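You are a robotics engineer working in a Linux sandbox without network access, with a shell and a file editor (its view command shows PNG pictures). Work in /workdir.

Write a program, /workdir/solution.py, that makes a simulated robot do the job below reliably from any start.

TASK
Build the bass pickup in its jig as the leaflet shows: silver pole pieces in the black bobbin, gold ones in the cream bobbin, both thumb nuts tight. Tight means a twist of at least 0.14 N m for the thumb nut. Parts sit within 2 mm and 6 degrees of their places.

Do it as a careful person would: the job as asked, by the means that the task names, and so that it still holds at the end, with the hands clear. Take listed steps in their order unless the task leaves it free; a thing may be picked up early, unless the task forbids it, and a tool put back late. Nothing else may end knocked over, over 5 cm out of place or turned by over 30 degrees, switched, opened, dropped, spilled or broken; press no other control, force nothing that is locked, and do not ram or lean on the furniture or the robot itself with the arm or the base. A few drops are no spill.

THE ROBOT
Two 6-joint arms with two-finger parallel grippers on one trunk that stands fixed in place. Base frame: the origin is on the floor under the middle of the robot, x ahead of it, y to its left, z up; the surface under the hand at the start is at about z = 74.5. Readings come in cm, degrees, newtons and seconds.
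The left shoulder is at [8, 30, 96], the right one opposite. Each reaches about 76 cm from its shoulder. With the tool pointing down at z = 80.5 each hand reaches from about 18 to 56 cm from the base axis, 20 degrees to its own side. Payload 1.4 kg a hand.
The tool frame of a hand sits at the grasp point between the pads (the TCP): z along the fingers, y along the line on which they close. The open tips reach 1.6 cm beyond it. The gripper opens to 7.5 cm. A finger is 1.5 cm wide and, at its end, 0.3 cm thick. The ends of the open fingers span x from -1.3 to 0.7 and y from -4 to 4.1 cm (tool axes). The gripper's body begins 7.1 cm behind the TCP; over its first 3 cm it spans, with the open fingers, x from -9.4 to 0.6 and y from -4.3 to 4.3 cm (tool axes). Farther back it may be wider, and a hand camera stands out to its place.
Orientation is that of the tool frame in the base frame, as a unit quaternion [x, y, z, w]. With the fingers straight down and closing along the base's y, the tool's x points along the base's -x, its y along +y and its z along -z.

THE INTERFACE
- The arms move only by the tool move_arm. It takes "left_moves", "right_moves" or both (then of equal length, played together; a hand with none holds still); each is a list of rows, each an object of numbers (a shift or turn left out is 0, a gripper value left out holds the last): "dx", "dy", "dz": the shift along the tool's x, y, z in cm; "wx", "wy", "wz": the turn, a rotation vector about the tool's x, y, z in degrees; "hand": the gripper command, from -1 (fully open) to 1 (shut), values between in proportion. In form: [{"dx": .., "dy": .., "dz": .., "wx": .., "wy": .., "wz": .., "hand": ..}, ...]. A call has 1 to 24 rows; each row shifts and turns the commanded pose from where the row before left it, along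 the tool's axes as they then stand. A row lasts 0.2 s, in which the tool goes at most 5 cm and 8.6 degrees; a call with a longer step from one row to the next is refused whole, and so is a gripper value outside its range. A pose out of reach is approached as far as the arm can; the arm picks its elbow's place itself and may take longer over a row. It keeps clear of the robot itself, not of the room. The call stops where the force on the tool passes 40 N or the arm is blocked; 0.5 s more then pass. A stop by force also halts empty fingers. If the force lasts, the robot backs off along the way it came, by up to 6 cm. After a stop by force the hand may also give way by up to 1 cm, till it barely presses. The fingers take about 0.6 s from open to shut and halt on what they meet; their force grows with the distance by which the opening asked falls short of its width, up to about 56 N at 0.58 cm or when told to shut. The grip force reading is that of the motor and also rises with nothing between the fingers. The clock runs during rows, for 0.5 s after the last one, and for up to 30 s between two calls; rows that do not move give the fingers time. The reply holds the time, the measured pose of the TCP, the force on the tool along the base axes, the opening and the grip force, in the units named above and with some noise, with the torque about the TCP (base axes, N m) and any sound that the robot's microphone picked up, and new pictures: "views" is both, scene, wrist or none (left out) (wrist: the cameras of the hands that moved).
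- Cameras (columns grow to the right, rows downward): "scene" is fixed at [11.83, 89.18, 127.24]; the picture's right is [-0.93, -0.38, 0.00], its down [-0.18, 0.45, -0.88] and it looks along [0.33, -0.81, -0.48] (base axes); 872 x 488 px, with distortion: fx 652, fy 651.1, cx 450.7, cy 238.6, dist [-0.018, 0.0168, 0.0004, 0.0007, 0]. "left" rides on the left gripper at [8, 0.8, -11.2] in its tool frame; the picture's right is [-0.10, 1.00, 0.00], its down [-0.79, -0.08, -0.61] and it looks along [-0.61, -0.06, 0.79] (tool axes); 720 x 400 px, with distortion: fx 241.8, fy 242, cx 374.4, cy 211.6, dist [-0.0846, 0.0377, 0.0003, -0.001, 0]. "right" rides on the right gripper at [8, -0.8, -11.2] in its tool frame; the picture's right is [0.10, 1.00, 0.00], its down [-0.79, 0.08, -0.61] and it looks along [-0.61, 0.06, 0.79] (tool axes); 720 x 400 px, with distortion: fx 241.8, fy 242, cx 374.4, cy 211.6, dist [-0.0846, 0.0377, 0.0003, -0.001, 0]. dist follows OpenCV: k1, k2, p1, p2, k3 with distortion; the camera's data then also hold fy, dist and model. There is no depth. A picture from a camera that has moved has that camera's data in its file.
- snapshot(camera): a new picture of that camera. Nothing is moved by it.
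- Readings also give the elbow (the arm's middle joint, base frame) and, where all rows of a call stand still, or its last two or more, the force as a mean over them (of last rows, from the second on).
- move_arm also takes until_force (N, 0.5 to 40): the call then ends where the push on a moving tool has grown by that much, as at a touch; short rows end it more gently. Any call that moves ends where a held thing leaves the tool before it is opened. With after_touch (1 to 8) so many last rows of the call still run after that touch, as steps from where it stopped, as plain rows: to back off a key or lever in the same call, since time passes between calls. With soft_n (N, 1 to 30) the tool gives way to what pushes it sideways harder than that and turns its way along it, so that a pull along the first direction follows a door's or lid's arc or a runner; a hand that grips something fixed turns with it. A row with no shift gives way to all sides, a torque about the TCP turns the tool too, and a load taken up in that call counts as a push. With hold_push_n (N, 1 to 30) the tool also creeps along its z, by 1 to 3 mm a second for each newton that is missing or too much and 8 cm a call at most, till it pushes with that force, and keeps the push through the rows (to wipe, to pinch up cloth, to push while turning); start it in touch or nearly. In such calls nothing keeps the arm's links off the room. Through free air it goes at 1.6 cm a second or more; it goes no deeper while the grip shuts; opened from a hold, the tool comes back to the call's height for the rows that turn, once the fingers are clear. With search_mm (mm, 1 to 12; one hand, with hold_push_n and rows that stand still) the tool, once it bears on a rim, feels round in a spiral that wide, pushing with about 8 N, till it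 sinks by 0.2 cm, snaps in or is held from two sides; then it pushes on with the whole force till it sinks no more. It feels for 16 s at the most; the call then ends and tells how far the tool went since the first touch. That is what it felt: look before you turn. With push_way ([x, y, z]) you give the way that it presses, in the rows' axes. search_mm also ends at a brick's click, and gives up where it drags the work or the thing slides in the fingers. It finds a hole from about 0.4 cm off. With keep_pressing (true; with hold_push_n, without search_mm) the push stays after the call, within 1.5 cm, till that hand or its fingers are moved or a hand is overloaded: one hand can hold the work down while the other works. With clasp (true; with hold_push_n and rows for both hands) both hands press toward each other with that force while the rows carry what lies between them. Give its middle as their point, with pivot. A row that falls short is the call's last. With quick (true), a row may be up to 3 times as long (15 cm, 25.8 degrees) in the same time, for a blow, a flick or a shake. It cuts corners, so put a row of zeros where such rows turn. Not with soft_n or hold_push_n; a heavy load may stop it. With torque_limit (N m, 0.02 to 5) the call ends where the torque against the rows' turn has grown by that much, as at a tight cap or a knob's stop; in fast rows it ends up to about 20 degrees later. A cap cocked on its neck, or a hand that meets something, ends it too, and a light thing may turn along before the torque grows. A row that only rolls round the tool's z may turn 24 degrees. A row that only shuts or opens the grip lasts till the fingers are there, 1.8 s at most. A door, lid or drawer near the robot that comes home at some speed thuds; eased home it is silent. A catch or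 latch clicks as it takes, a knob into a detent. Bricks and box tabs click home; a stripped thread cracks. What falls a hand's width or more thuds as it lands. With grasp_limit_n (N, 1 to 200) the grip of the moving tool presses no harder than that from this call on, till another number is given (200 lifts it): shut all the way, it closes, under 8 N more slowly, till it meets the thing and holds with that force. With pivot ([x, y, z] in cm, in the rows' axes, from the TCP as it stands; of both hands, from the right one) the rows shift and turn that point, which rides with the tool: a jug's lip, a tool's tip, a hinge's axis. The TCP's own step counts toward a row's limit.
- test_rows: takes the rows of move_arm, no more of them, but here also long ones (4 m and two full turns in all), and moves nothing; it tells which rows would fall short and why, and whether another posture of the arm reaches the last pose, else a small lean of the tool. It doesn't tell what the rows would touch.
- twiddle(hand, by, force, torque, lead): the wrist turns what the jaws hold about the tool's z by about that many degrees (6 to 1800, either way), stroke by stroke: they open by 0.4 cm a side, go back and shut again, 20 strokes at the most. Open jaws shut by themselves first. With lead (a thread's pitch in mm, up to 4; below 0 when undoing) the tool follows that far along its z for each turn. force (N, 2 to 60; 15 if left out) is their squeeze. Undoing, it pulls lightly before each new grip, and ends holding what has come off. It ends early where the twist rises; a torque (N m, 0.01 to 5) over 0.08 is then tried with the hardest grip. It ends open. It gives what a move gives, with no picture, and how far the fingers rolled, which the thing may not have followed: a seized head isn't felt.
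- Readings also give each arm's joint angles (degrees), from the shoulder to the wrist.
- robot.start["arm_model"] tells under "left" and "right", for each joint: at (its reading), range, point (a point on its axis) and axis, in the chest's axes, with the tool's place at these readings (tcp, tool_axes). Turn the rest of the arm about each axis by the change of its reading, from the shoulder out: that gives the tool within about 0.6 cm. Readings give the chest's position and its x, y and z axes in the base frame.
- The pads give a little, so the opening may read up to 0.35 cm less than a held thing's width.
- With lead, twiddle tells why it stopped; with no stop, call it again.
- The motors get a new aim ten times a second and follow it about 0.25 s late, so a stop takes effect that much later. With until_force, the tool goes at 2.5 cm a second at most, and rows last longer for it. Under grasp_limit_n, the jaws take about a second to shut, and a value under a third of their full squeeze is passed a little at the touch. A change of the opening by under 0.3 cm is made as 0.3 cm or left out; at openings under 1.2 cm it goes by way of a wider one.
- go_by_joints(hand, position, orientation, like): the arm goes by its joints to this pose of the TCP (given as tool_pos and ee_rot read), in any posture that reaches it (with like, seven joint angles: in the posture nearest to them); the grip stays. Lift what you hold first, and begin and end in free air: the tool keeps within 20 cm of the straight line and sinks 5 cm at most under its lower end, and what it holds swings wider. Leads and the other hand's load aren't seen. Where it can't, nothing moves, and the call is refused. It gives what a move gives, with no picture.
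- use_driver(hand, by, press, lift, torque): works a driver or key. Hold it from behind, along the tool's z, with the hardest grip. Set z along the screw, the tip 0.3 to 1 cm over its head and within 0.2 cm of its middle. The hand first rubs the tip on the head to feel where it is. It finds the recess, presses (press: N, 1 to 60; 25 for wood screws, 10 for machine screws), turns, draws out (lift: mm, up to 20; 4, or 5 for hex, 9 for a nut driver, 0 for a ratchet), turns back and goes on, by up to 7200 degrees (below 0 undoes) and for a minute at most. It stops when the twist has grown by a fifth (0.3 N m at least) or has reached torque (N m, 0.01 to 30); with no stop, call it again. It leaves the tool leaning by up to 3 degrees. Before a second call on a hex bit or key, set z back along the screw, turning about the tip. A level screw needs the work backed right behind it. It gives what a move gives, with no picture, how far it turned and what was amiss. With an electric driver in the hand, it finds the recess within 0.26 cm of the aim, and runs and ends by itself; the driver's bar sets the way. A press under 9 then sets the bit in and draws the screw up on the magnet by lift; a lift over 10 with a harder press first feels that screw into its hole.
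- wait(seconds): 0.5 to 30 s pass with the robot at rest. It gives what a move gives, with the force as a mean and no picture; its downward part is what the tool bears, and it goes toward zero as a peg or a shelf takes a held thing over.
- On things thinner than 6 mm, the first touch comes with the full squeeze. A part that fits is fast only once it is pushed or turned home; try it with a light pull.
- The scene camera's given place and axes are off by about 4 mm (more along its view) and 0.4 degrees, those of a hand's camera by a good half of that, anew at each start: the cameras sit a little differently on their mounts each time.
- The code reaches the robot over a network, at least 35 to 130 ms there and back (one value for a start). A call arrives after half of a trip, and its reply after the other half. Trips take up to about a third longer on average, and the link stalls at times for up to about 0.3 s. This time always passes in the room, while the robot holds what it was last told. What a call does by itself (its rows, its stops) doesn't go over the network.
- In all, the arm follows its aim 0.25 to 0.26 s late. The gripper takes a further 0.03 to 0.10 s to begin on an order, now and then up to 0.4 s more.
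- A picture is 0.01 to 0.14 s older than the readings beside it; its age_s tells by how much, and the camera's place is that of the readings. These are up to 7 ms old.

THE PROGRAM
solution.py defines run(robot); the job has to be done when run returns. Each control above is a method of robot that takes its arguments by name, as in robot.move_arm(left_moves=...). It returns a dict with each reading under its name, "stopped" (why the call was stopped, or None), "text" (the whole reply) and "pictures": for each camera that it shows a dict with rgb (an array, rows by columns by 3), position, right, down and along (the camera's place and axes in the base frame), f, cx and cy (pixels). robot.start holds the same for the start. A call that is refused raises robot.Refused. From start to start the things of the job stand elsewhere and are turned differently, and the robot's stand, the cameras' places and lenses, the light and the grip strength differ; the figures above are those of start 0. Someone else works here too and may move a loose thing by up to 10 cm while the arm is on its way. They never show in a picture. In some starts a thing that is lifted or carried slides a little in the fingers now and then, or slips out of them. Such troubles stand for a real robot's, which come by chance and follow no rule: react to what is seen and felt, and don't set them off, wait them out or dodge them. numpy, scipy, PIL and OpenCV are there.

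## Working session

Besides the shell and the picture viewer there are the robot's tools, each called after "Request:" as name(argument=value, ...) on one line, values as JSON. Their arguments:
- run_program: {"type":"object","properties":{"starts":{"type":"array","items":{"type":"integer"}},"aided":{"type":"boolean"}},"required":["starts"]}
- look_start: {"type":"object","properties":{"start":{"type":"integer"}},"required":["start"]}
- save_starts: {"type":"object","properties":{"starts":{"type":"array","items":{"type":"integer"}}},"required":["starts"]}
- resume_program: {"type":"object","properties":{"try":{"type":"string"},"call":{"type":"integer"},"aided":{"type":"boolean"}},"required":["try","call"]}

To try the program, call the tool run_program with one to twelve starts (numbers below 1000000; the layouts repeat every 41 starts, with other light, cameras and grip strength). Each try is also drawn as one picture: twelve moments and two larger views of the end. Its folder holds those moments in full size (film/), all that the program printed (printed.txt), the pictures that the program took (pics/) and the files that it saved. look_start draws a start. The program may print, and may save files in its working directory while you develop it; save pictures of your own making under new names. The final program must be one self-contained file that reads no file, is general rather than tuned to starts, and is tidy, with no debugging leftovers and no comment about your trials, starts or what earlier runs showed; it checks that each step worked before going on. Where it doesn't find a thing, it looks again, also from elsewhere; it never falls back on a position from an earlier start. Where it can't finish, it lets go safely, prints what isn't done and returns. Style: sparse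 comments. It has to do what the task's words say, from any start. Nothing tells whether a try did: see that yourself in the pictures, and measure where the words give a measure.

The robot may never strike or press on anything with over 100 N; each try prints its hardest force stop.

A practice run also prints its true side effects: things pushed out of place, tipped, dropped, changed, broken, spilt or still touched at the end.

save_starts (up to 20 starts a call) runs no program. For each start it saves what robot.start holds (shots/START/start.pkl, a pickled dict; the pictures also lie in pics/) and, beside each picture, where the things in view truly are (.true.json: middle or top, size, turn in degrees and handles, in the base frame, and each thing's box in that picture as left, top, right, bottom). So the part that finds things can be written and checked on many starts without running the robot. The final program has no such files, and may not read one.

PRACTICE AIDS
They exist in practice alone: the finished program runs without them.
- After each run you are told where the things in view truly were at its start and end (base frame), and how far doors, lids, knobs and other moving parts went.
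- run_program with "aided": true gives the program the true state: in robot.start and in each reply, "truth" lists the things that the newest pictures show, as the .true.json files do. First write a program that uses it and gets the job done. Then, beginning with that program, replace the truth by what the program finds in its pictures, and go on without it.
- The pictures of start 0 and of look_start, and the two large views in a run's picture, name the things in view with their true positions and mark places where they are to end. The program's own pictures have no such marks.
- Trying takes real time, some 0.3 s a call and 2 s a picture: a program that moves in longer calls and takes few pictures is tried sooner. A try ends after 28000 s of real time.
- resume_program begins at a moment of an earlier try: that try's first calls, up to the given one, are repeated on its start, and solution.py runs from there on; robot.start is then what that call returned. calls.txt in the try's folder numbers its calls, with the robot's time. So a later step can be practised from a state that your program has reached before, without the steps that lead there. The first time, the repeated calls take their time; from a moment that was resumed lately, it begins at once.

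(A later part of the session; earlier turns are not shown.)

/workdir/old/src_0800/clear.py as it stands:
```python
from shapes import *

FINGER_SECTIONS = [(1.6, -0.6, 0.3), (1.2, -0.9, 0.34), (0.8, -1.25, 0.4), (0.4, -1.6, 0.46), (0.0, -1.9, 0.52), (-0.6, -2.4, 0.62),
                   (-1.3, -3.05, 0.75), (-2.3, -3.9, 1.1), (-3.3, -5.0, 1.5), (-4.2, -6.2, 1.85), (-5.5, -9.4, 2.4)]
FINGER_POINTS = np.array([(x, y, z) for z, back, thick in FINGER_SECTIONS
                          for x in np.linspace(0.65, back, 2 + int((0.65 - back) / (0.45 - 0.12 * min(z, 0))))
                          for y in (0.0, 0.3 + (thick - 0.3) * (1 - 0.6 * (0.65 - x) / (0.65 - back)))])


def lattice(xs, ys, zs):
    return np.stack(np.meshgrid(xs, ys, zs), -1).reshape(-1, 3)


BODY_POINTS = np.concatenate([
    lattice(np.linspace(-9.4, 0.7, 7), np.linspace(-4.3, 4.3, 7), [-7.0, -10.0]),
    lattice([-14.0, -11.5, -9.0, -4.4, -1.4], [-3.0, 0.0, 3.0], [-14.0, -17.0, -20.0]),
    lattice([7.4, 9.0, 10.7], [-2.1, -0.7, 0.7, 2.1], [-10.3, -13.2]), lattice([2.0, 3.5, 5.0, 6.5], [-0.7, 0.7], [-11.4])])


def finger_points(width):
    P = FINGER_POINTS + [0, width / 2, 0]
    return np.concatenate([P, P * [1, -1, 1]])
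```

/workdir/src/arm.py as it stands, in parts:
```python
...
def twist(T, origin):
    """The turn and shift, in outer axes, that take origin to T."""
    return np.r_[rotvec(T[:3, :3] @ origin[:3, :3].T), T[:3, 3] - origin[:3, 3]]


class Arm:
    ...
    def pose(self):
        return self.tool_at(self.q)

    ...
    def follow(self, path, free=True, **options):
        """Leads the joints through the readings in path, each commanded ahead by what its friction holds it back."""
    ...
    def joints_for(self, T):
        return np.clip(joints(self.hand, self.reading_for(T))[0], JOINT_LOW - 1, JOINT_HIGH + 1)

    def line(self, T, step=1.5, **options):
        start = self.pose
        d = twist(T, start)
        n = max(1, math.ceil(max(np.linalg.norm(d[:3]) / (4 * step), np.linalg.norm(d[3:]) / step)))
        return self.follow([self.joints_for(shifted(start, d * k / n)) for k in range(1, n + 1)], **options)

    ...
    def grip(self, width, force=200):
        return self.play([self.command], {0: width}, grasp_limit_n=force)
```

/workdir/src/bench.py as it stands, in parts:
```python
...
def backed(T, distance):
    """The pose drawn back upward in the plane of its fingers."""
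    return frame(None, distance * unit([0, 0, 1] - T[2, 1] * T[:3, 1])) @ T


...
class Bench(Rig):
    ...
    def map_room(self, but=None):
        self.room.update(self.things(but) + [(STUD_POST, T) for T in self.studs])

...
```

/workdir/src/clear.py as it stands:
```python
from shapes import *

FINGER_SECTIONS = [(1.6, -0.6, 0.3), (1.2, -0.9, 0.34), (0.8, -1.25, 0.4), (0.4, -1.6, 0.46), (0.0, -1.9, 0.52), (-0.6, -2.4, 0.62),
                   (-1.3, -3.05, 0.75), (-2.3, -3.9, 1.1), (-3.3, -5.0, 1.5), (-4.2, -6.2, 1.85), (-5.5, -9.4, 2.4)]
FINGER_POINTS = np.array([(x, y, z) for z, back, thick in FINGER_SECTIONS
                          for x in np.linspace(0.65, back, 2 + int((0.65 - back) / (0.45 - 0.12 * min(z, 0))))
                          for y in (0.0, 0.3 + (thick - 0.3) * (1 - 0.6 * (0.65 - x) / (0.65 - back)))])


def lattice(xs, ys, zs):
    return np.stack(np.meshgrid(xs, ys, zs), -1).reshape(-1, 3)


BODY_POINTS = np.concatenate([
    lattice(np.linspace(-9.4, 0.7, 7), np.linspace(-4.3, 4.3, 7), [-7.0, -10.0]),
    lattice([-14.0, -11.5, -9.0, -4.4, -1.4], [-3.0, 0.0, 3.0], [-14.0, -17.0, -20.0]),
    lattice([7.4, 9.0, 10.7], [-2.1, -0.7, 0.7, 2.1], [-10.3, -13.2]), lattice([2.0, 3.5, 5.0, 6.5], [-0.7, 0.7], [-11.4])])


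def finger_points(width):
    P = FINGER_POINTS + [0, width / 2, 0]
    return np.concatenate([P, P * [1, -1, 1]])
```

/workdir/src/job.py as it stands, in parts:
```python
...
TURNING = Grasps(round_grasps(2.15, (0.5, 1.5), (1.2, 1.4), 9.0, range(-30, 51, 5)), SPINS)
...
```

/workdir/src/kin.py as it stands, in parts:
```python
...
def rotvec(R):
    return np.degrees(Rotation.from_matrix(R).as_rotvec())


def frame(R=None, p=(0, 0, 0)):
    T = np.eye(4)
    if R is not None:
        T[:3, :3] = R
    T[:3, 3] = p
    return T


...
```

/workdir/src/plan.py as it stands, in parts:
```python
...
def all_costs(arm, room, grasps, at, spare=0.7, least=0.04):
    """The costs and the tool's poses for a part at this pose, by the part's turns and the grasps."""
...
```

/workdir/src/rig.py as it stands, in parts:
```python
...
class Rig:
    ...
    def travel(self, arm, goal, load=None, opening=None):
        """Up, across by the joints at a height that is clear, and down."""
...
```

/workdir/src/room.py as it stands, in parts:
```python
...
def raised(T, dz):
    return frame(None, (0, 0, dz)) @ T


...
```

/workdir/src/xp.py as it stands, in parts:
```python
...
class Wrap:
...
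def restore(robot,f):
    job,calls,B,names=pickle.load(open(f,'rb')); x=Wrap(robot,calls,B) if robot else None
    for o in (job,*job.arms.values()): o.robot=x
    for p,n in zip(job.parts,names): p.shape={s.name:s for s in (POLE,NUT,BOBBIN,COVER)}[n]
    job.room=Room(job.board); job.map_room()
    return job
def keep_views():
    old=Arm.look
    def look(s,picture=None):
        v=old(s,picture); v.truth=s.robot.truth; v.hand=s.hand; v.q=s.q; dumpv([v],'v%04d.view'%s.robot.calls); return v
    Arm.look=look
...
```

```bash
cd /workdir; for r in 019 020; do echo == $r; grep -v "^go\|^stroke" runs/${r}_start1/log.txt | tail -32 | cut -c1-260 | grep -E "turned"; done
```

```text
== 019
24 None turned -119.0 [-0.05, 0.05, 0.23] 18.6 [ 0.17 -6.16  4.09] [ 0.29 -0.94 -1.03  1.57  0.84 -1.97] (array([-0.  , -6.08,  4.1 ]), np.float64(-180.0), 0) [0.07 0.07 2.8 ] 316
25 None turned -118.0 [-0.07, 0.04, 0.26] 18.5 [ 0.23 -6.19  4.1 ] [ 0.38 -0.79 -1.3   1.89  0.81 -1.82] (array([-0.  , -6.08,  4.1 ]), np.float64(-180.0), 0) [0.07 0.07 2.8 ] 323
26 None turned -119.0 [-0.06, 0.12, 0.22] 18.2 [ 0.21 -6.15  4.11] [ 0.36 -0.82 -1.33  1.88  0.6  -1.87] (array([-0.  , -6.08,  4.1 ]), np.float64(-180.0), 0) [0.07 0.07 2.8 ] 330
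27 None turned -119.0 [0.03, -0.08, 0.21] 18.5 [ 0.11 -6.15  3.85] [ 0.17 -1.21 -1.11  1.65  0.8  -1.72] (array([-0.  , -6.08,  4.1 ]), np.float64(-180.0), 0) [0.07 0.07 2.8 ] 338
28 None turned -119.0 [-0.03, -0.03, 0.24] 18.9 [-0.02 -6.13  3.76] [ 0.25 -1.1  -1.53  1.91  0.5  -1.89] (array([-0.  , -6.08,  4.1 ]), np.float64(-180.0), 0) [0.07 0.07 2.8 ] 346
29 None turned -118.0 [-0.05, 0.02, 0.2] 17.6 [ 0.16 -6.16  4.09] [ 0.35 -0.63 -1.5   1.85  0.68 -1.83] (array([-0.  , -6.08,  4.1 ]), np.float64(-180.0), 0) [0.07 0.07 2.8 ] 354
30 None turned -119.0 [0.05, -0.14, 0.24] 18.7 [ 0.01 -6.1   3.79] [ 0.13 -0.91 -1.68  2.1   0.85 -1.98] (array([-0.  , -6.08,  4.1 ]), np.float64(-180.0), 0) [0.07 0.07 2.8 ] 362
31 None turned -119.0 [-0.04, -0.08, 0.25] 18.4 [ 0.18 -6.16  4.07] [ 0.35 -0.96 -0.92  1.26  0.81 -1.87] (array([-0.07, -6.01,  4.1 ]), np.float64(-180.0), 0) [0.07 0.07 2.8 ] 368
32 None turned -119.0 [-0.03, -0.06, 0.21] 18.1 [ 0.2  -6.16  4.11] [ 0.35 -0.89 -0.97  1.31  0.43 -2.17] (array([-0.07, -6.01,  4.1 ]), np.float64(-180.0), 0) [0.07 0.07 2.8 ] 376
33 None turned -119.0 [0.09, 0.1, 0.27] 17.9 [ 0.19 -6.13  4.13] [ 0.25 -0.59 -1.48  1.77  0.61 -1.84] (array([-0.07, -6.01,  4.1 ]), np.float64(-180.0), 0) [0.07 0.07 2.8 ] 383
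34 None turned -119.0 [-0.09, -0.12, 0.27] 18.7 [ 0.2  -6.17  4.08] [ 0.34 -0.81 -1.15  1.47  0.82 -1.96] (array([-0.07, -6.01,  4.1 ]), np.float64(-180.0), 0) [0.07 0.07 2.8 ] 391
35 None turned -119.0 [0.01, 0.0, 0.17] 18.2 [ 0.14 -6.11  4.11] [ 0.23 -0.91 -0.92  1.23  0.81 -1.86] (array([-0.07, -6.01,  4.1 ]), np.float64(-180.0), 0) [0.07 0.07 2.8 ] 397
36 None turned -119.0 [-0.08, 0.19, 0.23] 18.6 [ 0.21 -6.16  4.11] [ 0.31 -0.95 -0.79  1.12  0.75 -1.83] (array([-0.07, -6.01,  4.1 ]), np.float64(-180.0), 0) [0.07 0.07 2.8 ] 405
37 None turned -119.0 [-0.06, -0.09, 0.21] 18.1 [ 0.18 -6.13  4.09] [ 0.17 -0.88 -0.85  1.11  1.08 -1.88] (array([-0.07, -6.01,  4.1 ]), np.float64(-180.0), 0) [0.07 0.07 2.8 ] 413
38 None turned -119.0 [-0.05, 0.03, 0.22] 18.5 [ 0.16 -6.11  4.09] [ 0.13 -0.7  -1.12  1.32  1.05 -1.97] (array([-0.07, -6.01,  4.1 ]), np.float64(-180.0), 0) [0.07 0.07 2.8 ] 419
39 None turned -119.0 [0.0, -0.01, 0.23] 19.2 [ 0.13 -6.11  4.08] [ 0.13 -0.68 -1.18  1.27  1.06 -1.81] (array([-0.07, -6.01,  4.1 ]), np.float64(-180.0), 0) [0.07 0.07 2.8 ] 425
STATE turned call 425
== 020
30 None turned -59.0 [(0.33, -2.06), (0.25, -2.04), (0.22, -1.52)] 26.7 [-0.29 -6.18  3.81] (array([-0.  , -6.08,  4.1 ]), np.float64(-180.0), 0) (array([-0. , -0. ,  2.8]), np.float64(-180.0), 0) 476
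35 None turned -59.0 [(0.31, -2.29), (0.32, -1.9), (0.27, -1.91)] 29.0 [ 0.14 -6.1   3.81] (array([-0.  , -6.08,  4.1 ]), np.float64(-180.0), 0) (array([-0. , -0. ,  2.8]), np.float64(-180.0), 0) 486
40 None turned -59.0 [(0.4, -3.09), (0.31, -2.13), (0.33, -2.16)] 37.9 [ 0.08 -6.14  3.67] (array([-0.  , -6.08,  4.1 ]), np.float64(-180.0), 0) (array([-0. , -0. ,  2.8]), np.float64(-180.0), 0) 496
45 None turned -59.0 [(0.49, -2.97), (0.5, -2.77), (0.4, -2.4)] 49.7 [ 0.1  -6.14  3.89] (array([-0.07, -6.01,  4.1 ]), np.float64(-180.0), 0) (array([-0. , -0. ,  2.8]), np.float64(-180.0), 0) 506
200 None turned -59.0 [(0.42, -3.37), (0.47, -2.59), (0.35, -2.44)] 50.0 [ 0.14 -6.11  3.85] (array([-0.07, -6.01,  4.1 ]), np.float64(-180.0), 0) (array([-0. , -0. ,  2.8]), np.float64(-180.0), 0) 516
200 None turned -59.0 [(0.42, -3.0), (0.46, -2.8), (0.34, -2.66)] 49.8 [ 0.32 -6.07  3.89] (array([-0.07, -6.01,  4.1 ]), np.float64(-180.0), 0) (array([-0. , -0. ,  2.8]), np.float64(-180.0), 0) 526
```

```bash
cd /workdir; grep -E "turned" runs/019_start1/log.txt | head -22 | cut -c1-210;  grep -E "turned" runs/020_start1/log.txt | head -4 | cut -c1-200; grep -n "def true" -A8 src/dev.py src/clear.py old/src_0800/xp.py | head -40
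```

```text
0 None turned -120.0 [-0.08, 0.15, 0.06] 19.2 [ 0.1  -6.15  4.25] [ 0.13 -0.81 -0.27  0.3   0.25 -0.79] (array([ 0.07, -6.01,  4.2 ]), np.float64(-105.0), 0) [0.07 0.07 2.8 ] 143
1 None turned -120.0 [-0.04, 0.1, 0.12] 18.5 [ 0.14 -6.17  4.15] [ 0.13 -0.69 -0.47  0.47  0.62 -0.74] (array([ 0.07, -6.01,  4.2 ]), np.float64(-224.0), 0) [0.07 0.07 2.8 ] 149
2 None turned -120.0 [-0.03, 0.2, 0.09] 18.0 [ 0.09 -6.14  4.23] [ 0.14 -0.9  -0.15 -0.01  0.24 -0.65] (array([ 0.07, -6.01,  4.2 ]), np.float64(16.0), 0) [0.07 0.07 2.8 ] 156
3 None turned -120.0 [-0.02, -0.04, 0.11] 18.9 [-0.03 -6.16  4.06] [ 0.17 -1.02 -0.38  0.09  0.26 -0.81] (array([-0.  , -6.08,  4.2 ]), np.float64(-103.0), 0) [-0.  -0.   2.8] 164
4 None turned -119.0 [0.05, 0.01, 0.11] 18.5 [ 0.01 -6.16  4.15] [ 0.16 -1.15  0.02 -0.38  0.3  -0.96] (array([-0.  , -6.08,  4.2 ]), np.float64(-222.0), 0) [-0.  -0.   2.8] 172
5 None turned -120.0 [-0.05, -0.07, 0.06] 18.6 [ 0.12 -6.18  4.07] [ 0.29 -1.07 -0.31  0.17 -0.16 -0.87] (array([ 0.07, -6.15,  4.1 ]), np.float64(18.0), 0) [ 0.07 -0.07  2.8 ] 179
6 None turned -120.0 [-0.03, 0.13, 0.15] 18.8 [ 0.15 -6.21  4.11] [ 0.23 -0.94 -0.19  0.06  0.17 -0.91] (array([ 0.07, -6.15,  4.1 ]), np.float64(-101.0), 0) [ 0.07 -0.07  2.8 ] 187
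7 None turned -119.0 [-0.03, 0.09, 0.19] 18.3 [ 0.16 -6.21  3.94] [ 0.22 -1.23 -0.07  0.22  0.65 -1.48] (array([-0.  , -6.08,  4.1 ]), np.float64(-177.0), 0) [-0.  -0.   2.8] 193
8 None turned -119.0 [-0.01, -0.09, 0.25] 18.7 [ 0.2  -6.22  4.09] [ 0.1  -1.15  0.08  0.03  0.47 -1.85] (array([-0.  , -6.08,  4.1 ]), np.float64(-180.0), 0) [-0.  -0.   2.8] 200
9 None turned -119.0 [0.01, 0.01, 0.2] 18.8 [ 0.18 -6.19  4.1 ] [ 0.15 -1.11  0.05  0.11  0.65 -1.86] (array([-0.  , -6.08,  4.1 ]), np.float64(-180.0), 0) [-0.  -0.   2.8] 207
10 None turned -119.0 [-0.01, -0.1, 0.22] 18.3 [ 0.17 -6.19  4.11] [ 0.2  -1.09 -0.04  0.18  0.53 -1.87] (array([-0.  , -6.08,  4.1 ]), np.float64(-180.0), 0) [-0.  -0.   2.8] 214
11 None turned -119.0 [0.03, -0.12, 0.23] 18.4 [ 0.16 -6.09  4.12] [ 0.19 -0.92 -0.15  0.34  0.71 -1.78] (array([-0.  , -6.08,  4.1 ]), np.float64(-180.0), 0) [-0.  -0.   2.8] 222
12 None turned -119.0 [-0.01, 0.07, 0.24] 19.2 [ 0.01 -6.14  3.7 ] [ 0.09 -1.32 -0.57  0.92  0.65 -1.97] (array([-0.  , -6.08,  4.1 ]), np.float64(-180.0), 0) [-0.  -0.   2.8] 230
13 None turned -119.0 [-0.03, -0.06, 0.26] 18.3 [ 0.14 -6.13  4.07] [ 0.32 -0.97 -0.35  0.58  0.61 -1.81] (array([-0.  , -6.08,  4.1 ]), np.float64(-180.0), 0) [-0.  -0.   2.8] 238
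14 None turned -119.0 [-0.02, 0.0, 0.25] 18.5 [ 0.2  -6.16  4.09] [ 0.27 -1.15 -0.06  0.33  1.   -1.96] (array([-0.  , -6.08,  4.1 ]), np.float64(-180.0), 0) [-0.  -0.   2.8] 244
15 None turned -119.0 [-0.1, -0.06, 0.23] 18.3 [ 0.22 -6.2   4.06] [ 0.28 -1.19 -0.24  0.51  0.77 -1.71] (array([-0.  , -6.08,  4.1 ]), np.float64(-180.0), 0) [-0.  -0.   2.8] 251
16 None turned -119.0 [-0.01, 0.01, 0.2] 18.2 [ 0.19 -6.18  4.07] [ 0.35 -1.3  -0.08  0.41  0.76 -2.19] (array([-0.  , -6.08,  4.1 ]), np.float64(-180.0), 0) [-0.  -0.   2.8] 259
17 None turned -119.0 [-0.02, 0.09, 0.23] 18.3 [ 0.2  -6.16  4.12] [ 0.33 -0.82 -0.84  1.16  0.93 -1.6 ] (array([-0.  , -6.08,  4.1 ]), np.float64(-180.0), 0) [-0.  -0.   2.8] 266
18 None turned -119.0 [0.08, -0.13, 0.23] 18.4 [ 0.01 -6.16  3.75] [ 0.02 -1.23 -1.08  1.52  0.8  -1.83] (array([-0.  , -6.08,  4.1 ]), np.float64(-180.0), 0) [-0.  -0.   2.8] 274
19 None turned -119.0 [-0.06, 0.05, 0.24] 18.8 [ 0.2  -6.18  4.11] [ 0.28 -0.68 -1.09  1.53  0.92 -2.12] (array([-0.  , -6.08,  4.1 ]), np.float64(-180.0), 0) [0.07 0.07 2.8 ] 282
20 None turned -119.0 [-0.04, 0.13, 0.19] 18.8 [ 0.2  -6.17  4.09] [ 0.3  -0.68 -1.22  1.64  0.8  -1.92] (array([-0.  , -6.08,  4.1 ]), np.float64(-180.0), 0) [0.07 0.07 2.8 ] 288
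21 None turned -119.0 [-0.05, -0.04, 0.2] 18.1 [ 0.19 -6.2   4.08] [ 0.32 -0.95 -0.86  1.27  0.84 -2.32] (array([-0.  , -6.08,  4.1 ]), np.float64(-180.0), 0) [0.07 0.07 2.8 ] 294
10 None turned -59.0 [(0.1, -1.12), (0.16, -1.08), (0.14, -1.12)] 7.2 [-0.07 -6.16  3.62] (array([-0.07, -6.01,  4.1 ]), np.float64(-180.0), 0) (array([0.07, 0.07, 2.8 ]), np.float64(-180.0), 0) 436
15 None turned -59.0 [(0.18, -1.34), (0.18, -1.7), (0.17, -1.37)] 11.6 [-0.04 -6.13  3.61] (array([-0.07, -6.01,  4.1 ]), np.float64(-180.0), 0) (array([-0. , -0. ,  2.8]), np.float64(-180.0), 0) 446
25 None turned -59.0 [(0.24, -2.14), (0.33, -1.91), (0.26, -1.65)] 21.9 [-0.28 -6.22  3.76] (array([-0.  , -6.08,  4.1 ]), np.float64(-180.0), 0) (array([-0. , -0. ,  2.8]), np.float64(-180.0), 0) 456
25 None turned -59.0 [(0.24, -2.05), (0.23, -1.68), (0.21, -1.47)] 22.0 [-0.18 -6.16  3.82] (array([-0.  , -6.08,  4.1 ]), np.float64(-180.0), 0) (array([-0. , -0. ,  2.8]), np.float64(-180.0), 0) 466
```

```bash
cd /workdir; cat > solution.py <<'E'
import sys
sys.path.insert(0,'/workdir/src')
from xp import *
def run(robot):
    j=restore(robot,'/workdir/runs/048_start0/tight0.state'); keep_views(); x=j.robot
    part=[p for p in j.parts if p.shape is NUT][0]
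    seat=frame(None,(*part.pose[:2,3],4.1))
    for hand in HANDS:
      arm=j.use(hand); j.map_room(part)
      cost,T=all_costs(arm,j.room,TURNING,seat,0.9); steps=6
      runs=np.array([np.roll(cost,-k,0) for k in range(steps+1)]); worth=-0.25*runs.max(0)-0.25*runs.mean(0)-0.3*TURNING.costs
      first,k=np.unravel_index(worth.argmax(),worth.shape); stroke=[T[(first+n)%36,k] for n in range(steps,-1,-1)]
      print(hand,rotvec(DOWN@TURNING.poses[k][:3,:3]),TURNING.poses[k][:3,3])
      def yaw(): arm.look(); return [(t['centre'],t['yaw']) for t in x.truth if t['name']=='thumb nut'][:1]
      j.map_room(); j.travel(arm,raised(stroke[0],3),opening=3.1); print(yaw())
      for force,dz,fast in ((33,0,0),(33,-.5,0),(33,-.5,1),(33,0,1)):
        S=[raised(T,dz) for T in stroke]
        arm.line(S[0]); yaw(); arm.line(S[0]); arm.grip(0,force); print('force',force,dz,fast,arm.width,arm.reply[hand+'_wrist_torque'],twist(arm.pose,S[0])[3:])
        for n in range(2):
            path=[arm.joints_for(T) for T in S[3*n:3*n+4]]
            st=arm.follow([path[0]+(path[-1]-path[0])*.02,path[-1]] if fast else [q for a,b in zip(path,path[1:]) for q in ((a+b)/2,b)],free=False)
            r=arm.reply; print('  ',st,r[hand+'_wrist_torque'],r[hand+'_ft_force'],r[hand+'_grip_force'],path[-1]-arm.q,yaw(),x.calls)
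        arm.grip(3.1)
        arm.follow([arm.joints_for(T) for T in S[-2::-1]])
      arm.line(raised(arm.pose,3))
    sys.stdout=x.out
E
```

```text
(no output)
```

Request:
resume_program(try="048_start0", call=781, aided=true)

```text
start 0: the program ran to its end; ended at 1313 s after 89 calls; force stops 0; side effects: none; picture: runs/051_start0/film.png
truly, at the start (base frame, cm): wound bobbin middle [38.6, 30.0, 76.0], turned 79.0 degrees; pole piece middle [47.1, 21.5, 76.5], turned -180.0 degrees; pole piece middle [35.7, -21.8, 75.6], turned 71.0 degrees; pole piece middle [48.8, 47.9, 75.6], turned 6.0 degrees; pole piece middle [37.8, 20.1, 76.5], turned 158.0 degrees; wound bobbin middle [57.3, 14.7, 76.0], turned 99.0 degrees; pole piece middle [28.6, -11.8, 75.6], turned -88.0 degrees; pole piece middle [30.2, 2.8, 75.6], turned -21.0 degrees; pole piece middle [42.8, 3.8, 76.5], turned 109.0 degrees; pole piece middle [29.2, 14.9, 75.6], turned -11.0 degrees; bass pickup cover middle [60.7, -8.7, 76.4], turned -115.0 degrees; thumb nut middle [48.6, -15.4, 76.4], turned -23.0 degrees; thumb nut middle [46.4, -0.1, 76.5], turned 63.0 degrees; pickup baseplate middle [49.5, 10.0, 78.2], turned -90.0 degrees; pickup kit board middle [49.5, 10.0, 76.1], turned -90.0 degrees; yellow band t-shirt middle [51.2, 60.8, 78.0], its own corners (two of the hem, then the upper outer ends) [[55.4, 63.4, 74.6], [51.5, 59.7, 74.6], [39.9, 63.5, 74.6], [48.2, 64.4, 74.6]], the middle of its top edge [48.1, 62.9, 80.3], 16% lying open
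truly, at the end (base frame, cm): wound bobbin middle [48.3, 9.9, 78.3], turned 89.0 degrees; pole piece middle [48.4, 10.8, 78.8], turned 158.0 degrees; pole piece middle [48.3, 7.0, 78.8], turned 7.0 degrees; pole piece middle [48.3, 8.9, 78.8], turned 168.0 degrees; pole piece middle [48.4, 12.8, 78.8], turned -147.0 degrees; wound bobbin middle [50.7, 9.8, 78.3], turned 90.0 degrees; pole piece middle [50.7, 8.9, 78.8], turned -37.0 degrees; pole piece middle [50.7, 10.8, 78.8], turned 165.0 degrees; pole piece middle [50.7, 7.0, 78.8], turned 99.0 degrees; pole piece middle [50.7, 12.7, 78.8], turned 146.0 degrees; bass pickup cover middle [49.5, 10.0, 78.7], turned -91.0 degrees; thumb nut middle [49.4, 3.8, 79.5], turned 18.0 degrees; thumb nut middle [43.6, 15.8, 76.9], turned 61.0 degrees; pickup baseplate middle [49.5, 9.9, 78.2], turned -91.0 degrees; pickup kit board middle [49.5, 9.9, 76.1], turned -90.0 degrees; pickup leaflet middle [78.0, 10.0, 87.8], turned -90.0 degrees
```

```bash
cd /workdir; ./lg 051 . 330
```

```text
left [  0. -25.   0.] [-0.44  0.    2.15]
[([49.5, 3.8, 79.5], 47.0)]
force 33 0 0 2.06 [-0.07, 0.06, 0.01] [-0.13  0.08 -0.11]
   None [-0.05, -0.06, 0.07] [-2.9, 0.8, -0.2] 30.9 [-0.14 -0.21  0.13 -0.5  -0.2  -0.38] [([49.5, 3.8, 79.5], 45.0)] 789
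   None [0.05, -0.04, 0.1] [-3.9, 2.3, 0.2] 30.5 [-0.12  0.01 -0.13 -0.04 -0.31 -0.6 ] [([49.5, 3.8, 79.5], 43.0)] 791
force 33 -0.5 0 2.06 [0.1, -0.02, -0.05] [ 0.2  -0.05  0.28]
   None [0.01, -0.18, 0.09] [-9.3, 3.3, -0.2] 31.9 [-0.04  0.09  0.18 -0.02 -0.04 -0.66] [([49.5, 3.8, 79.5], 42.0)] 799
   None [0.0, -0.11, 0.1] [-9.5, 4.3, 0.8] 31.3 [-0.14  0.18  0.11  0.01  0.16 -0.2 ] [([49.5, 3.8, 79.5], 40.0)] 801
force 33 -0.5 1 2.06 [-0.22, 0.12, 0.0] [ 0.33 -0.12  0.08]
   None [-0.07, 0.06, 0.14] [-1.0, 1.3, -0.3] 31.3 [-0.1  -0.25  0.32  0.39 -0.02 -1.04] [([49.5, 3.8, 79.5], 40.0)] 809
   None [-0.08, -0.09, 0.06] [-6.3, 1.8, 0.2] 31.2 [-0.03 -0.21  0.5  -0.25  0.04 -0.56] [([49.5, 3.8, 79.5], 38.0)] 811
force 33 0 1 2.06 [-0.15, 0.03, 0.1] [-0.06  0.14 -0.13]
   None [0.03, -0.01, 0.25] [-2.2, 2.6, -0.4] 29.0 [-0.13  0.1  -0.57  0.45 -0.26 -1.04] [([49.5, 3.8, 79.5], 39.0)] 819
   None [0.0, 0.02, 0.04] [-7.1, 3.7, 0.1] 29.2 [-0.02 -0.23  0.17 -0.27 -0.43 -0.4 ] [([49.5, 3.8, 79.5], 38.0)] 821
right [  0. -30.   0.] [-0.52  0.    2.11]
[([49.5, 3.8, 79.5], 41.0)]
force 33 0 0 2.06 [0.16, -0.13, 0.03] [ 0.02 -0.04 -0.07]
   None [-0.06, 0.06, 0.27] [5.8, 3.5, -1.3] 30.5 [ 0.1   0.2  -0.38  0.57 -0.69 -1.34] [([49.5, 3.7, 79.5], 40.0)] 835
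   None [0.12, 0.02, 0.36] [-6.5, -7.9, 0.7] 31.3 [ 0.11 -0.16 -0.28  0.32 -0.89 -1.41] [([49.5, 3.7, 79.5], 40.0)] 837
force 33 -0.5 0 2.06 [-0.02, 0.03, 0.01] [-0.04 -0.05 -0.33]
   None [0.08, -0.1, 0.29] [0.0, 0.0, -0.3] 31.1 [-0.13 -0.28 -0.09 -0.52 -0.61 -1.14] [([49.5, 3.7, 79.5], 40.0)] 845
   None [0.1, -0.02, 0.24] [-6.4, -6.3, 0.1] 31.1 [-0.01 -0.3  -0.3  -0.84 -0.86 -1.24] [([49.5, 3.7, 79.5], 26.0)] 847
force 33 -0.5 1 2.06 [0.03, -0.05, 0.01] [-0.03 -0.03 -0.05]
   None [-0.07, 0.18, 0.23] [9.8, 5.2, -2.1] 31.0 [-0.03 -0.13  0.09  0.32 -0.85 -1.49] [([49.5, 3.8, 79.5], 26.0)] 855
   None [0.08, 0.04, 0.38] [0.6, -1.4, -0.3] 31.6 [-0.09  0.03 -0.74  0.64 -1.11 -1.73] [([49.5, 3.8, 79.5], 18.0)] 857
force 33 0 1 2.06 [0.03, 0.02, 0.02] [-0.03  0.03  0.16]
   None [0.0, 0.07, 0.33] [7.9, 4.5, -0.5] 31.5 [-0.21  0.02  0.4  -0.38 -0.83 -1.32] [([49.4, 3.8, 79.5], 18.0)] 865
   None [0.05, -0.02, 0.37] [-4.5, -5.2, -0.4] 31.5 [-0.03  0.24 -0.58  0.7  -0.47 -1.3 ] [([49.4, 3.8, 79.5], 18.0)] 867
```

```bash
cd /workdir; cat > solution.py <<'E'
import sys
sys.path.insert(0,'/workdir/src')
from xp import *
def run(robot):
    j=restore(robot,'/workdir/runs/048_start0/tight0.state'); keep_views(); x=j.robot
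    part=[p for p in j.parts if p.shape is NUT][0]
    seat=frame(None,(*part.pose[:2,3],4.1))
    for hand in HANDS:
      arm=j.use(hand); j.map_room(part)
      cost,T=all_costs(arm,j.room,TURNING,seat,0.9); steps=3
      runs=np.array([np.roll(cost,-k,0) for k in range(steps+1)]); worth=-0.25*runs.max(0)-0.25*runs.mean(0)-0.3*TURNING.costs
      def yaw(): arm.look(); return [(t['centre'],t['yaw']) for t in x.truth if t['name']=='thumb nut'][:1]
      firsts=np.flatnonzero(worth.max(1)>-1.2)[::3]
      for first in firsts:
        k=worth[first].argmax(); S=[T[(first+n)%36,k] for n in range(steps,-1,-1)]
        j.map_room(); j.travel(arm,raised(S[0],2),opening=3.1); yaw()
        arm.line(S[0]); arm.line(S[0]); arm.grip(0,33); q=arm.q
        path=[arm.joints_for(T_) for T_ in S]
        st=arm.follow([q for a,b in zip(path,path[1:]) for q in ((a+b)/2,b)],free=False)
        r=arm.reply; print(hand,first,rotvec(DOWN@TURNING.poses[k][:3,:3])[1].round(),q.round(),(arm.q-q).round(),r[hand+'_wrist_torque'],r[hand+'_ft_force'],arm.width,path[-1]-arm.q,yaw()[0][1],x.calls)
        arm.grip(3.1); arm.line(backed(arm.pose,2))
    sys.stdout=x.out
E
```

```text
(no output)
```

Request:
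resume_program(try="048_start0", call=781, aided=true)

```text
start 0: the program ran to its end; ended at 1308 s after 84 calls; force stops 0; side effects: none; picture: runs/052_start0/film.png
truly, at the start (base frame, cm): wound bobbin middle [38.6, 30.0, 76.0], turned 79.0 degrees; pole piece middle [47.1, 21.5, 76.5], turned -180.0 degrees; pole piece middle [35.7, -21.8, 75.6], turned 71.0 degrees; pole piece middle [48.8, 47.9, 75.6], turned 6.0 degrees; pole piece middle [37.8, 20.1, 76.5], turned 158.0 degrees; wound bobbin middle [57.3, 14.7, 76.0], turned 99.0 degrees; pole piece middle [28.6, -11.8, 75.6], turned -88.0 degrees; pole piece middle [30.2, 2.8, 75.6], turned -21.0 degrees; pole piece middle [42.8, 3.8, 76.5], turned 109.0 degrees; pole piece middle [29.2, 14.9, 75.6], turned -11.0 degrees; bass pickup cover middle [60.7, -8.7, 76.4], turned -115.0 degrees; thumb nut middle [48.6, -15.4, 76.4], turned -23.0 degrees; thumb nut middle [46.4, -0.1, 76.5], turned 63.0 degrees; pickup baseplate middle [49.5, 10.0, 78.2], turned -90.0 degrees; pickup kit board middle [49.5, 10.0, 76.1], turned -90.0 degrees; yellow band t-shirt middle [51.2, 60.8, 78.0], its own corners (two of the hem, then the upper outer ends) [[55.4, 63.4, 74.6], [51.5, 59.7, 74.6], [39.9, 63.5, 74.6], [48.2, 64.4, 74.6]], the middle of its top edge [48.1, 62.9, 80.3], 16% lying open
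truly, at the end (base frame, cm): wound bobbin middle [48.3, 9.9, 78.3], turned 90.0 degrees; pole piece middle [48.3, 10.8, 78.8], turned 159.0 degrees; pole piece middle [48.3, 7.0, 78.8], turned 8.0 degrees; pole piece middle [48.3, 8.9, 78.8], turned 168.0 degrees; pole piece middle [48.4, 12.7, 78.8], turned -146.0 degrees; wound bobbin middle [50.7, 9.8, 78.3], turned 89.0 degrees; pole piece middle [50.7, 8.9, 78.8], turned -37.0 degrees; pole piece middle [50.7, 10.8, 78.8], turned 164.0 degrees; pole piece middle [50.6, 7.0, 78.8], turned 99.0 degrees; pole piece middle [50.8, 12.7, 78.8], turned 146.0 degrees; bass pickup cover middle [49.4, 9.9, 78.7], turned -91.0 degrees; thumb nut middle [49.4, 3.7, 79.5], turned 35.0 degrees; thumb nut middle [43.6, 15.8, 76.9], turned 61.0 degrees; pickup baseplate middle [49.5, 9.8, 78.2], turned -91.0 degrees; pickup kit board middle [49.5, 9.9, 76.1], turned -90.0 degrees; pickup leaflet middle [78.0, 10.0, 87.8], turned -90.0 degrees
```

```bash
cd /workdir; ./lg 052 . 330
```

```text
left 0 -30.0 [-37.  53.  65.  50.  28.  62.] [  2.  -8.  16. -20. -11. -31.] [-0.01, 0.0, 0.13] [4.2, -3.6, -1.6] 2.06 [-0.23 -0.1   0.12 -0.57  0.02 -0.93] 45.0 788
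left 25 -35.0 [-25.  47.  78.  34. -27. -50.] [  1.  14. -27.  32.  -7. -35.] [-0.12, -0.13, 0.18] [-11.5, 5.2, 1.3] 2.06 [ 0.05  0.31 -0.73  0.75  0.09 -0.81] 43.0 797
left 28 -25.0 [-30.  48.  76.  34.  -7. -19.] [  2.   5.  -9.  12. -11. -30.] [-0.11, -0.05, 0.05] [-7.2, 1.2, 0.4] 2.06 [-0.06 -0.15  0.01  0.03 -0.36 -0.42] 43.0 806
left 31 -20.0 [-32.  52.  67.  43.   5.  10.] [  1.   1.  -1.   2. -10. -29.] [0.05, 0.0, 0.1] [0.6, -1.2, 1.1] 2.06 [-0.13 -0.2   0.17 -0.23 -0.24 -0.65] 43.0 815
left 34 -25.0 [-34.  51.  69.  43.  18.  40.] [  2.  -4.   7. -10. -12. -29.] [0.04, 0.03, 0.26] [6.3, -4.8, -1.0] 2.06 [-0.19 -0.03 -0.09  0.06 -0.38 -0.93] 36.0 824
right 0 -30.0 [38. 48. 76. 23. -1. -9.] [  3.   4.  -8.  11. -14. -28.] [0.08, 0.0, 0.29] [-1.6, -2.8, 0.2] 2.06 [ 0.01  0.24 -0.52  0.47 -0.73 -1.55] 35.0 836
right 3 -30.0 [35. 49. 74. 25. 15. 20.] [  3.  -1.   2.  -3. -16. -28.] [-0.09, -0.02, 0.27] [0.5, -1.0, 0.1] 2.06 [ 0.02 -0.04  0.02 -0.06 -0.76 -1.38] 35.0 845
right 6 -35.0 [31. 53. 66. 36. 32. 51.] [  3.  -8.  16. -20. -14. -30.] [0.02, 0.03, 0.31] [4.2, 2.1, -2.4] 2.06 [-0.15 -0.06  0.21 -0.35 -0.82 -1.45] 35.0 854
right 33 -45.0 [ 45.  45.  88.   9. -27. -37.] [  3.  16. -32.  40. -13. -37.] [0.15, 0.05, 0.26] [-5.2, -8.0, 1.1] 2.06 [-0.17  0.46 -1.25  1.19 -0.8  -0.96] 35.0 863
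```

```bash
cd /workdir; ls; wc -l src/*.py; cat solution.py; cat lg
```

```text
exp
lg
old
pics
runs
shots
solution.py
src
start0
tmp
  248 src/arm.py
  237 src/bench.py
   89 src/board.py
   48 src/cam.py
   22 src/clear.py
   28 src/dbg.py
  211 src/detect.py
   47 src/dev.py
  110 src/edges.py
  169 src/job.py
   73 src/kin.py
   17 src/mont.py
   90 src/plan.py
   12 src/rect.py
   93 src/rig.py
   81 src/room.py
  210 src/shapes.py
   53 src/xp.py
 1838 total
import sys
sys.path.insert(0,'/workdir/src')
from xp import *
def run(robot):
    j=restore(robot,'/workdir/runs/048_start0/tight0.state'); keep_views(); x=j.robot
    part=[p for p in j.parts if p.shape is NUT][0]
    seat=frame(None,(*part.pose[:2,3],4.1))
    for hand in HANDS:
      arm=j.use(hand); j.map_room(part)
      cost,T=all_costs(arm,j.room,TURNING,seat,0.9); steps=3
      runs=np.array([np.roll(cost,-k,0) for k in range(steps+1)]); worth=-0.25*runs.max(0)-0.25*runs.mean(0)-0.3*TURNING.costs
      def yaw(): arm.look(); return [(t['centre'],t['yaw']) for t in x.truth if t['name']=='thumb nut'][:1]
      firsts=np.flatnonzero(worth.max(1)>-1.2)[::3]
      for first in firsts:
        k=worth[first].argmax(); S=[T[(first+n)%36,k] for n in range(steps,-1,-1)]
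        j.map_room(); j.travel(arm,raised(S[0],2),opening=3.1); yaw()
        arm.line(S[0]); arm.line(S[0]); arm.grip(0,33); q=arm.q
        path=[arm.joints_for(T_) for T_ in S]
        st=arm.follow([q for a,b in zip(path,path[1:]) for q in ((a+b)/2,b)],free=False)
        r=arm.reply; print(hand,first,rotvec(DOWN@TURNING.poses[k][:3,:3])[1].round(),q.round(),(arm.q-q).round(),r[hand+'_wrist_torque'],r[hand+'_ft_force'],arm.width,path[-1]-arm.q,yaw()[0][1],x.calls)
        arm.grip(3.1); arm.line(backed(arm.pose,2))
    sys.stdout=x.out
#!/bin/bash
# lg run [pattern]
f=$(ls -d /workdir/runs/$1*| head -1)/log.txt
if [ -n "$2" ]; then grep -E "$2" $f | cut -c1-${3:-200}; else grep -v "    aim" $f | cut -c1-200; fi
```

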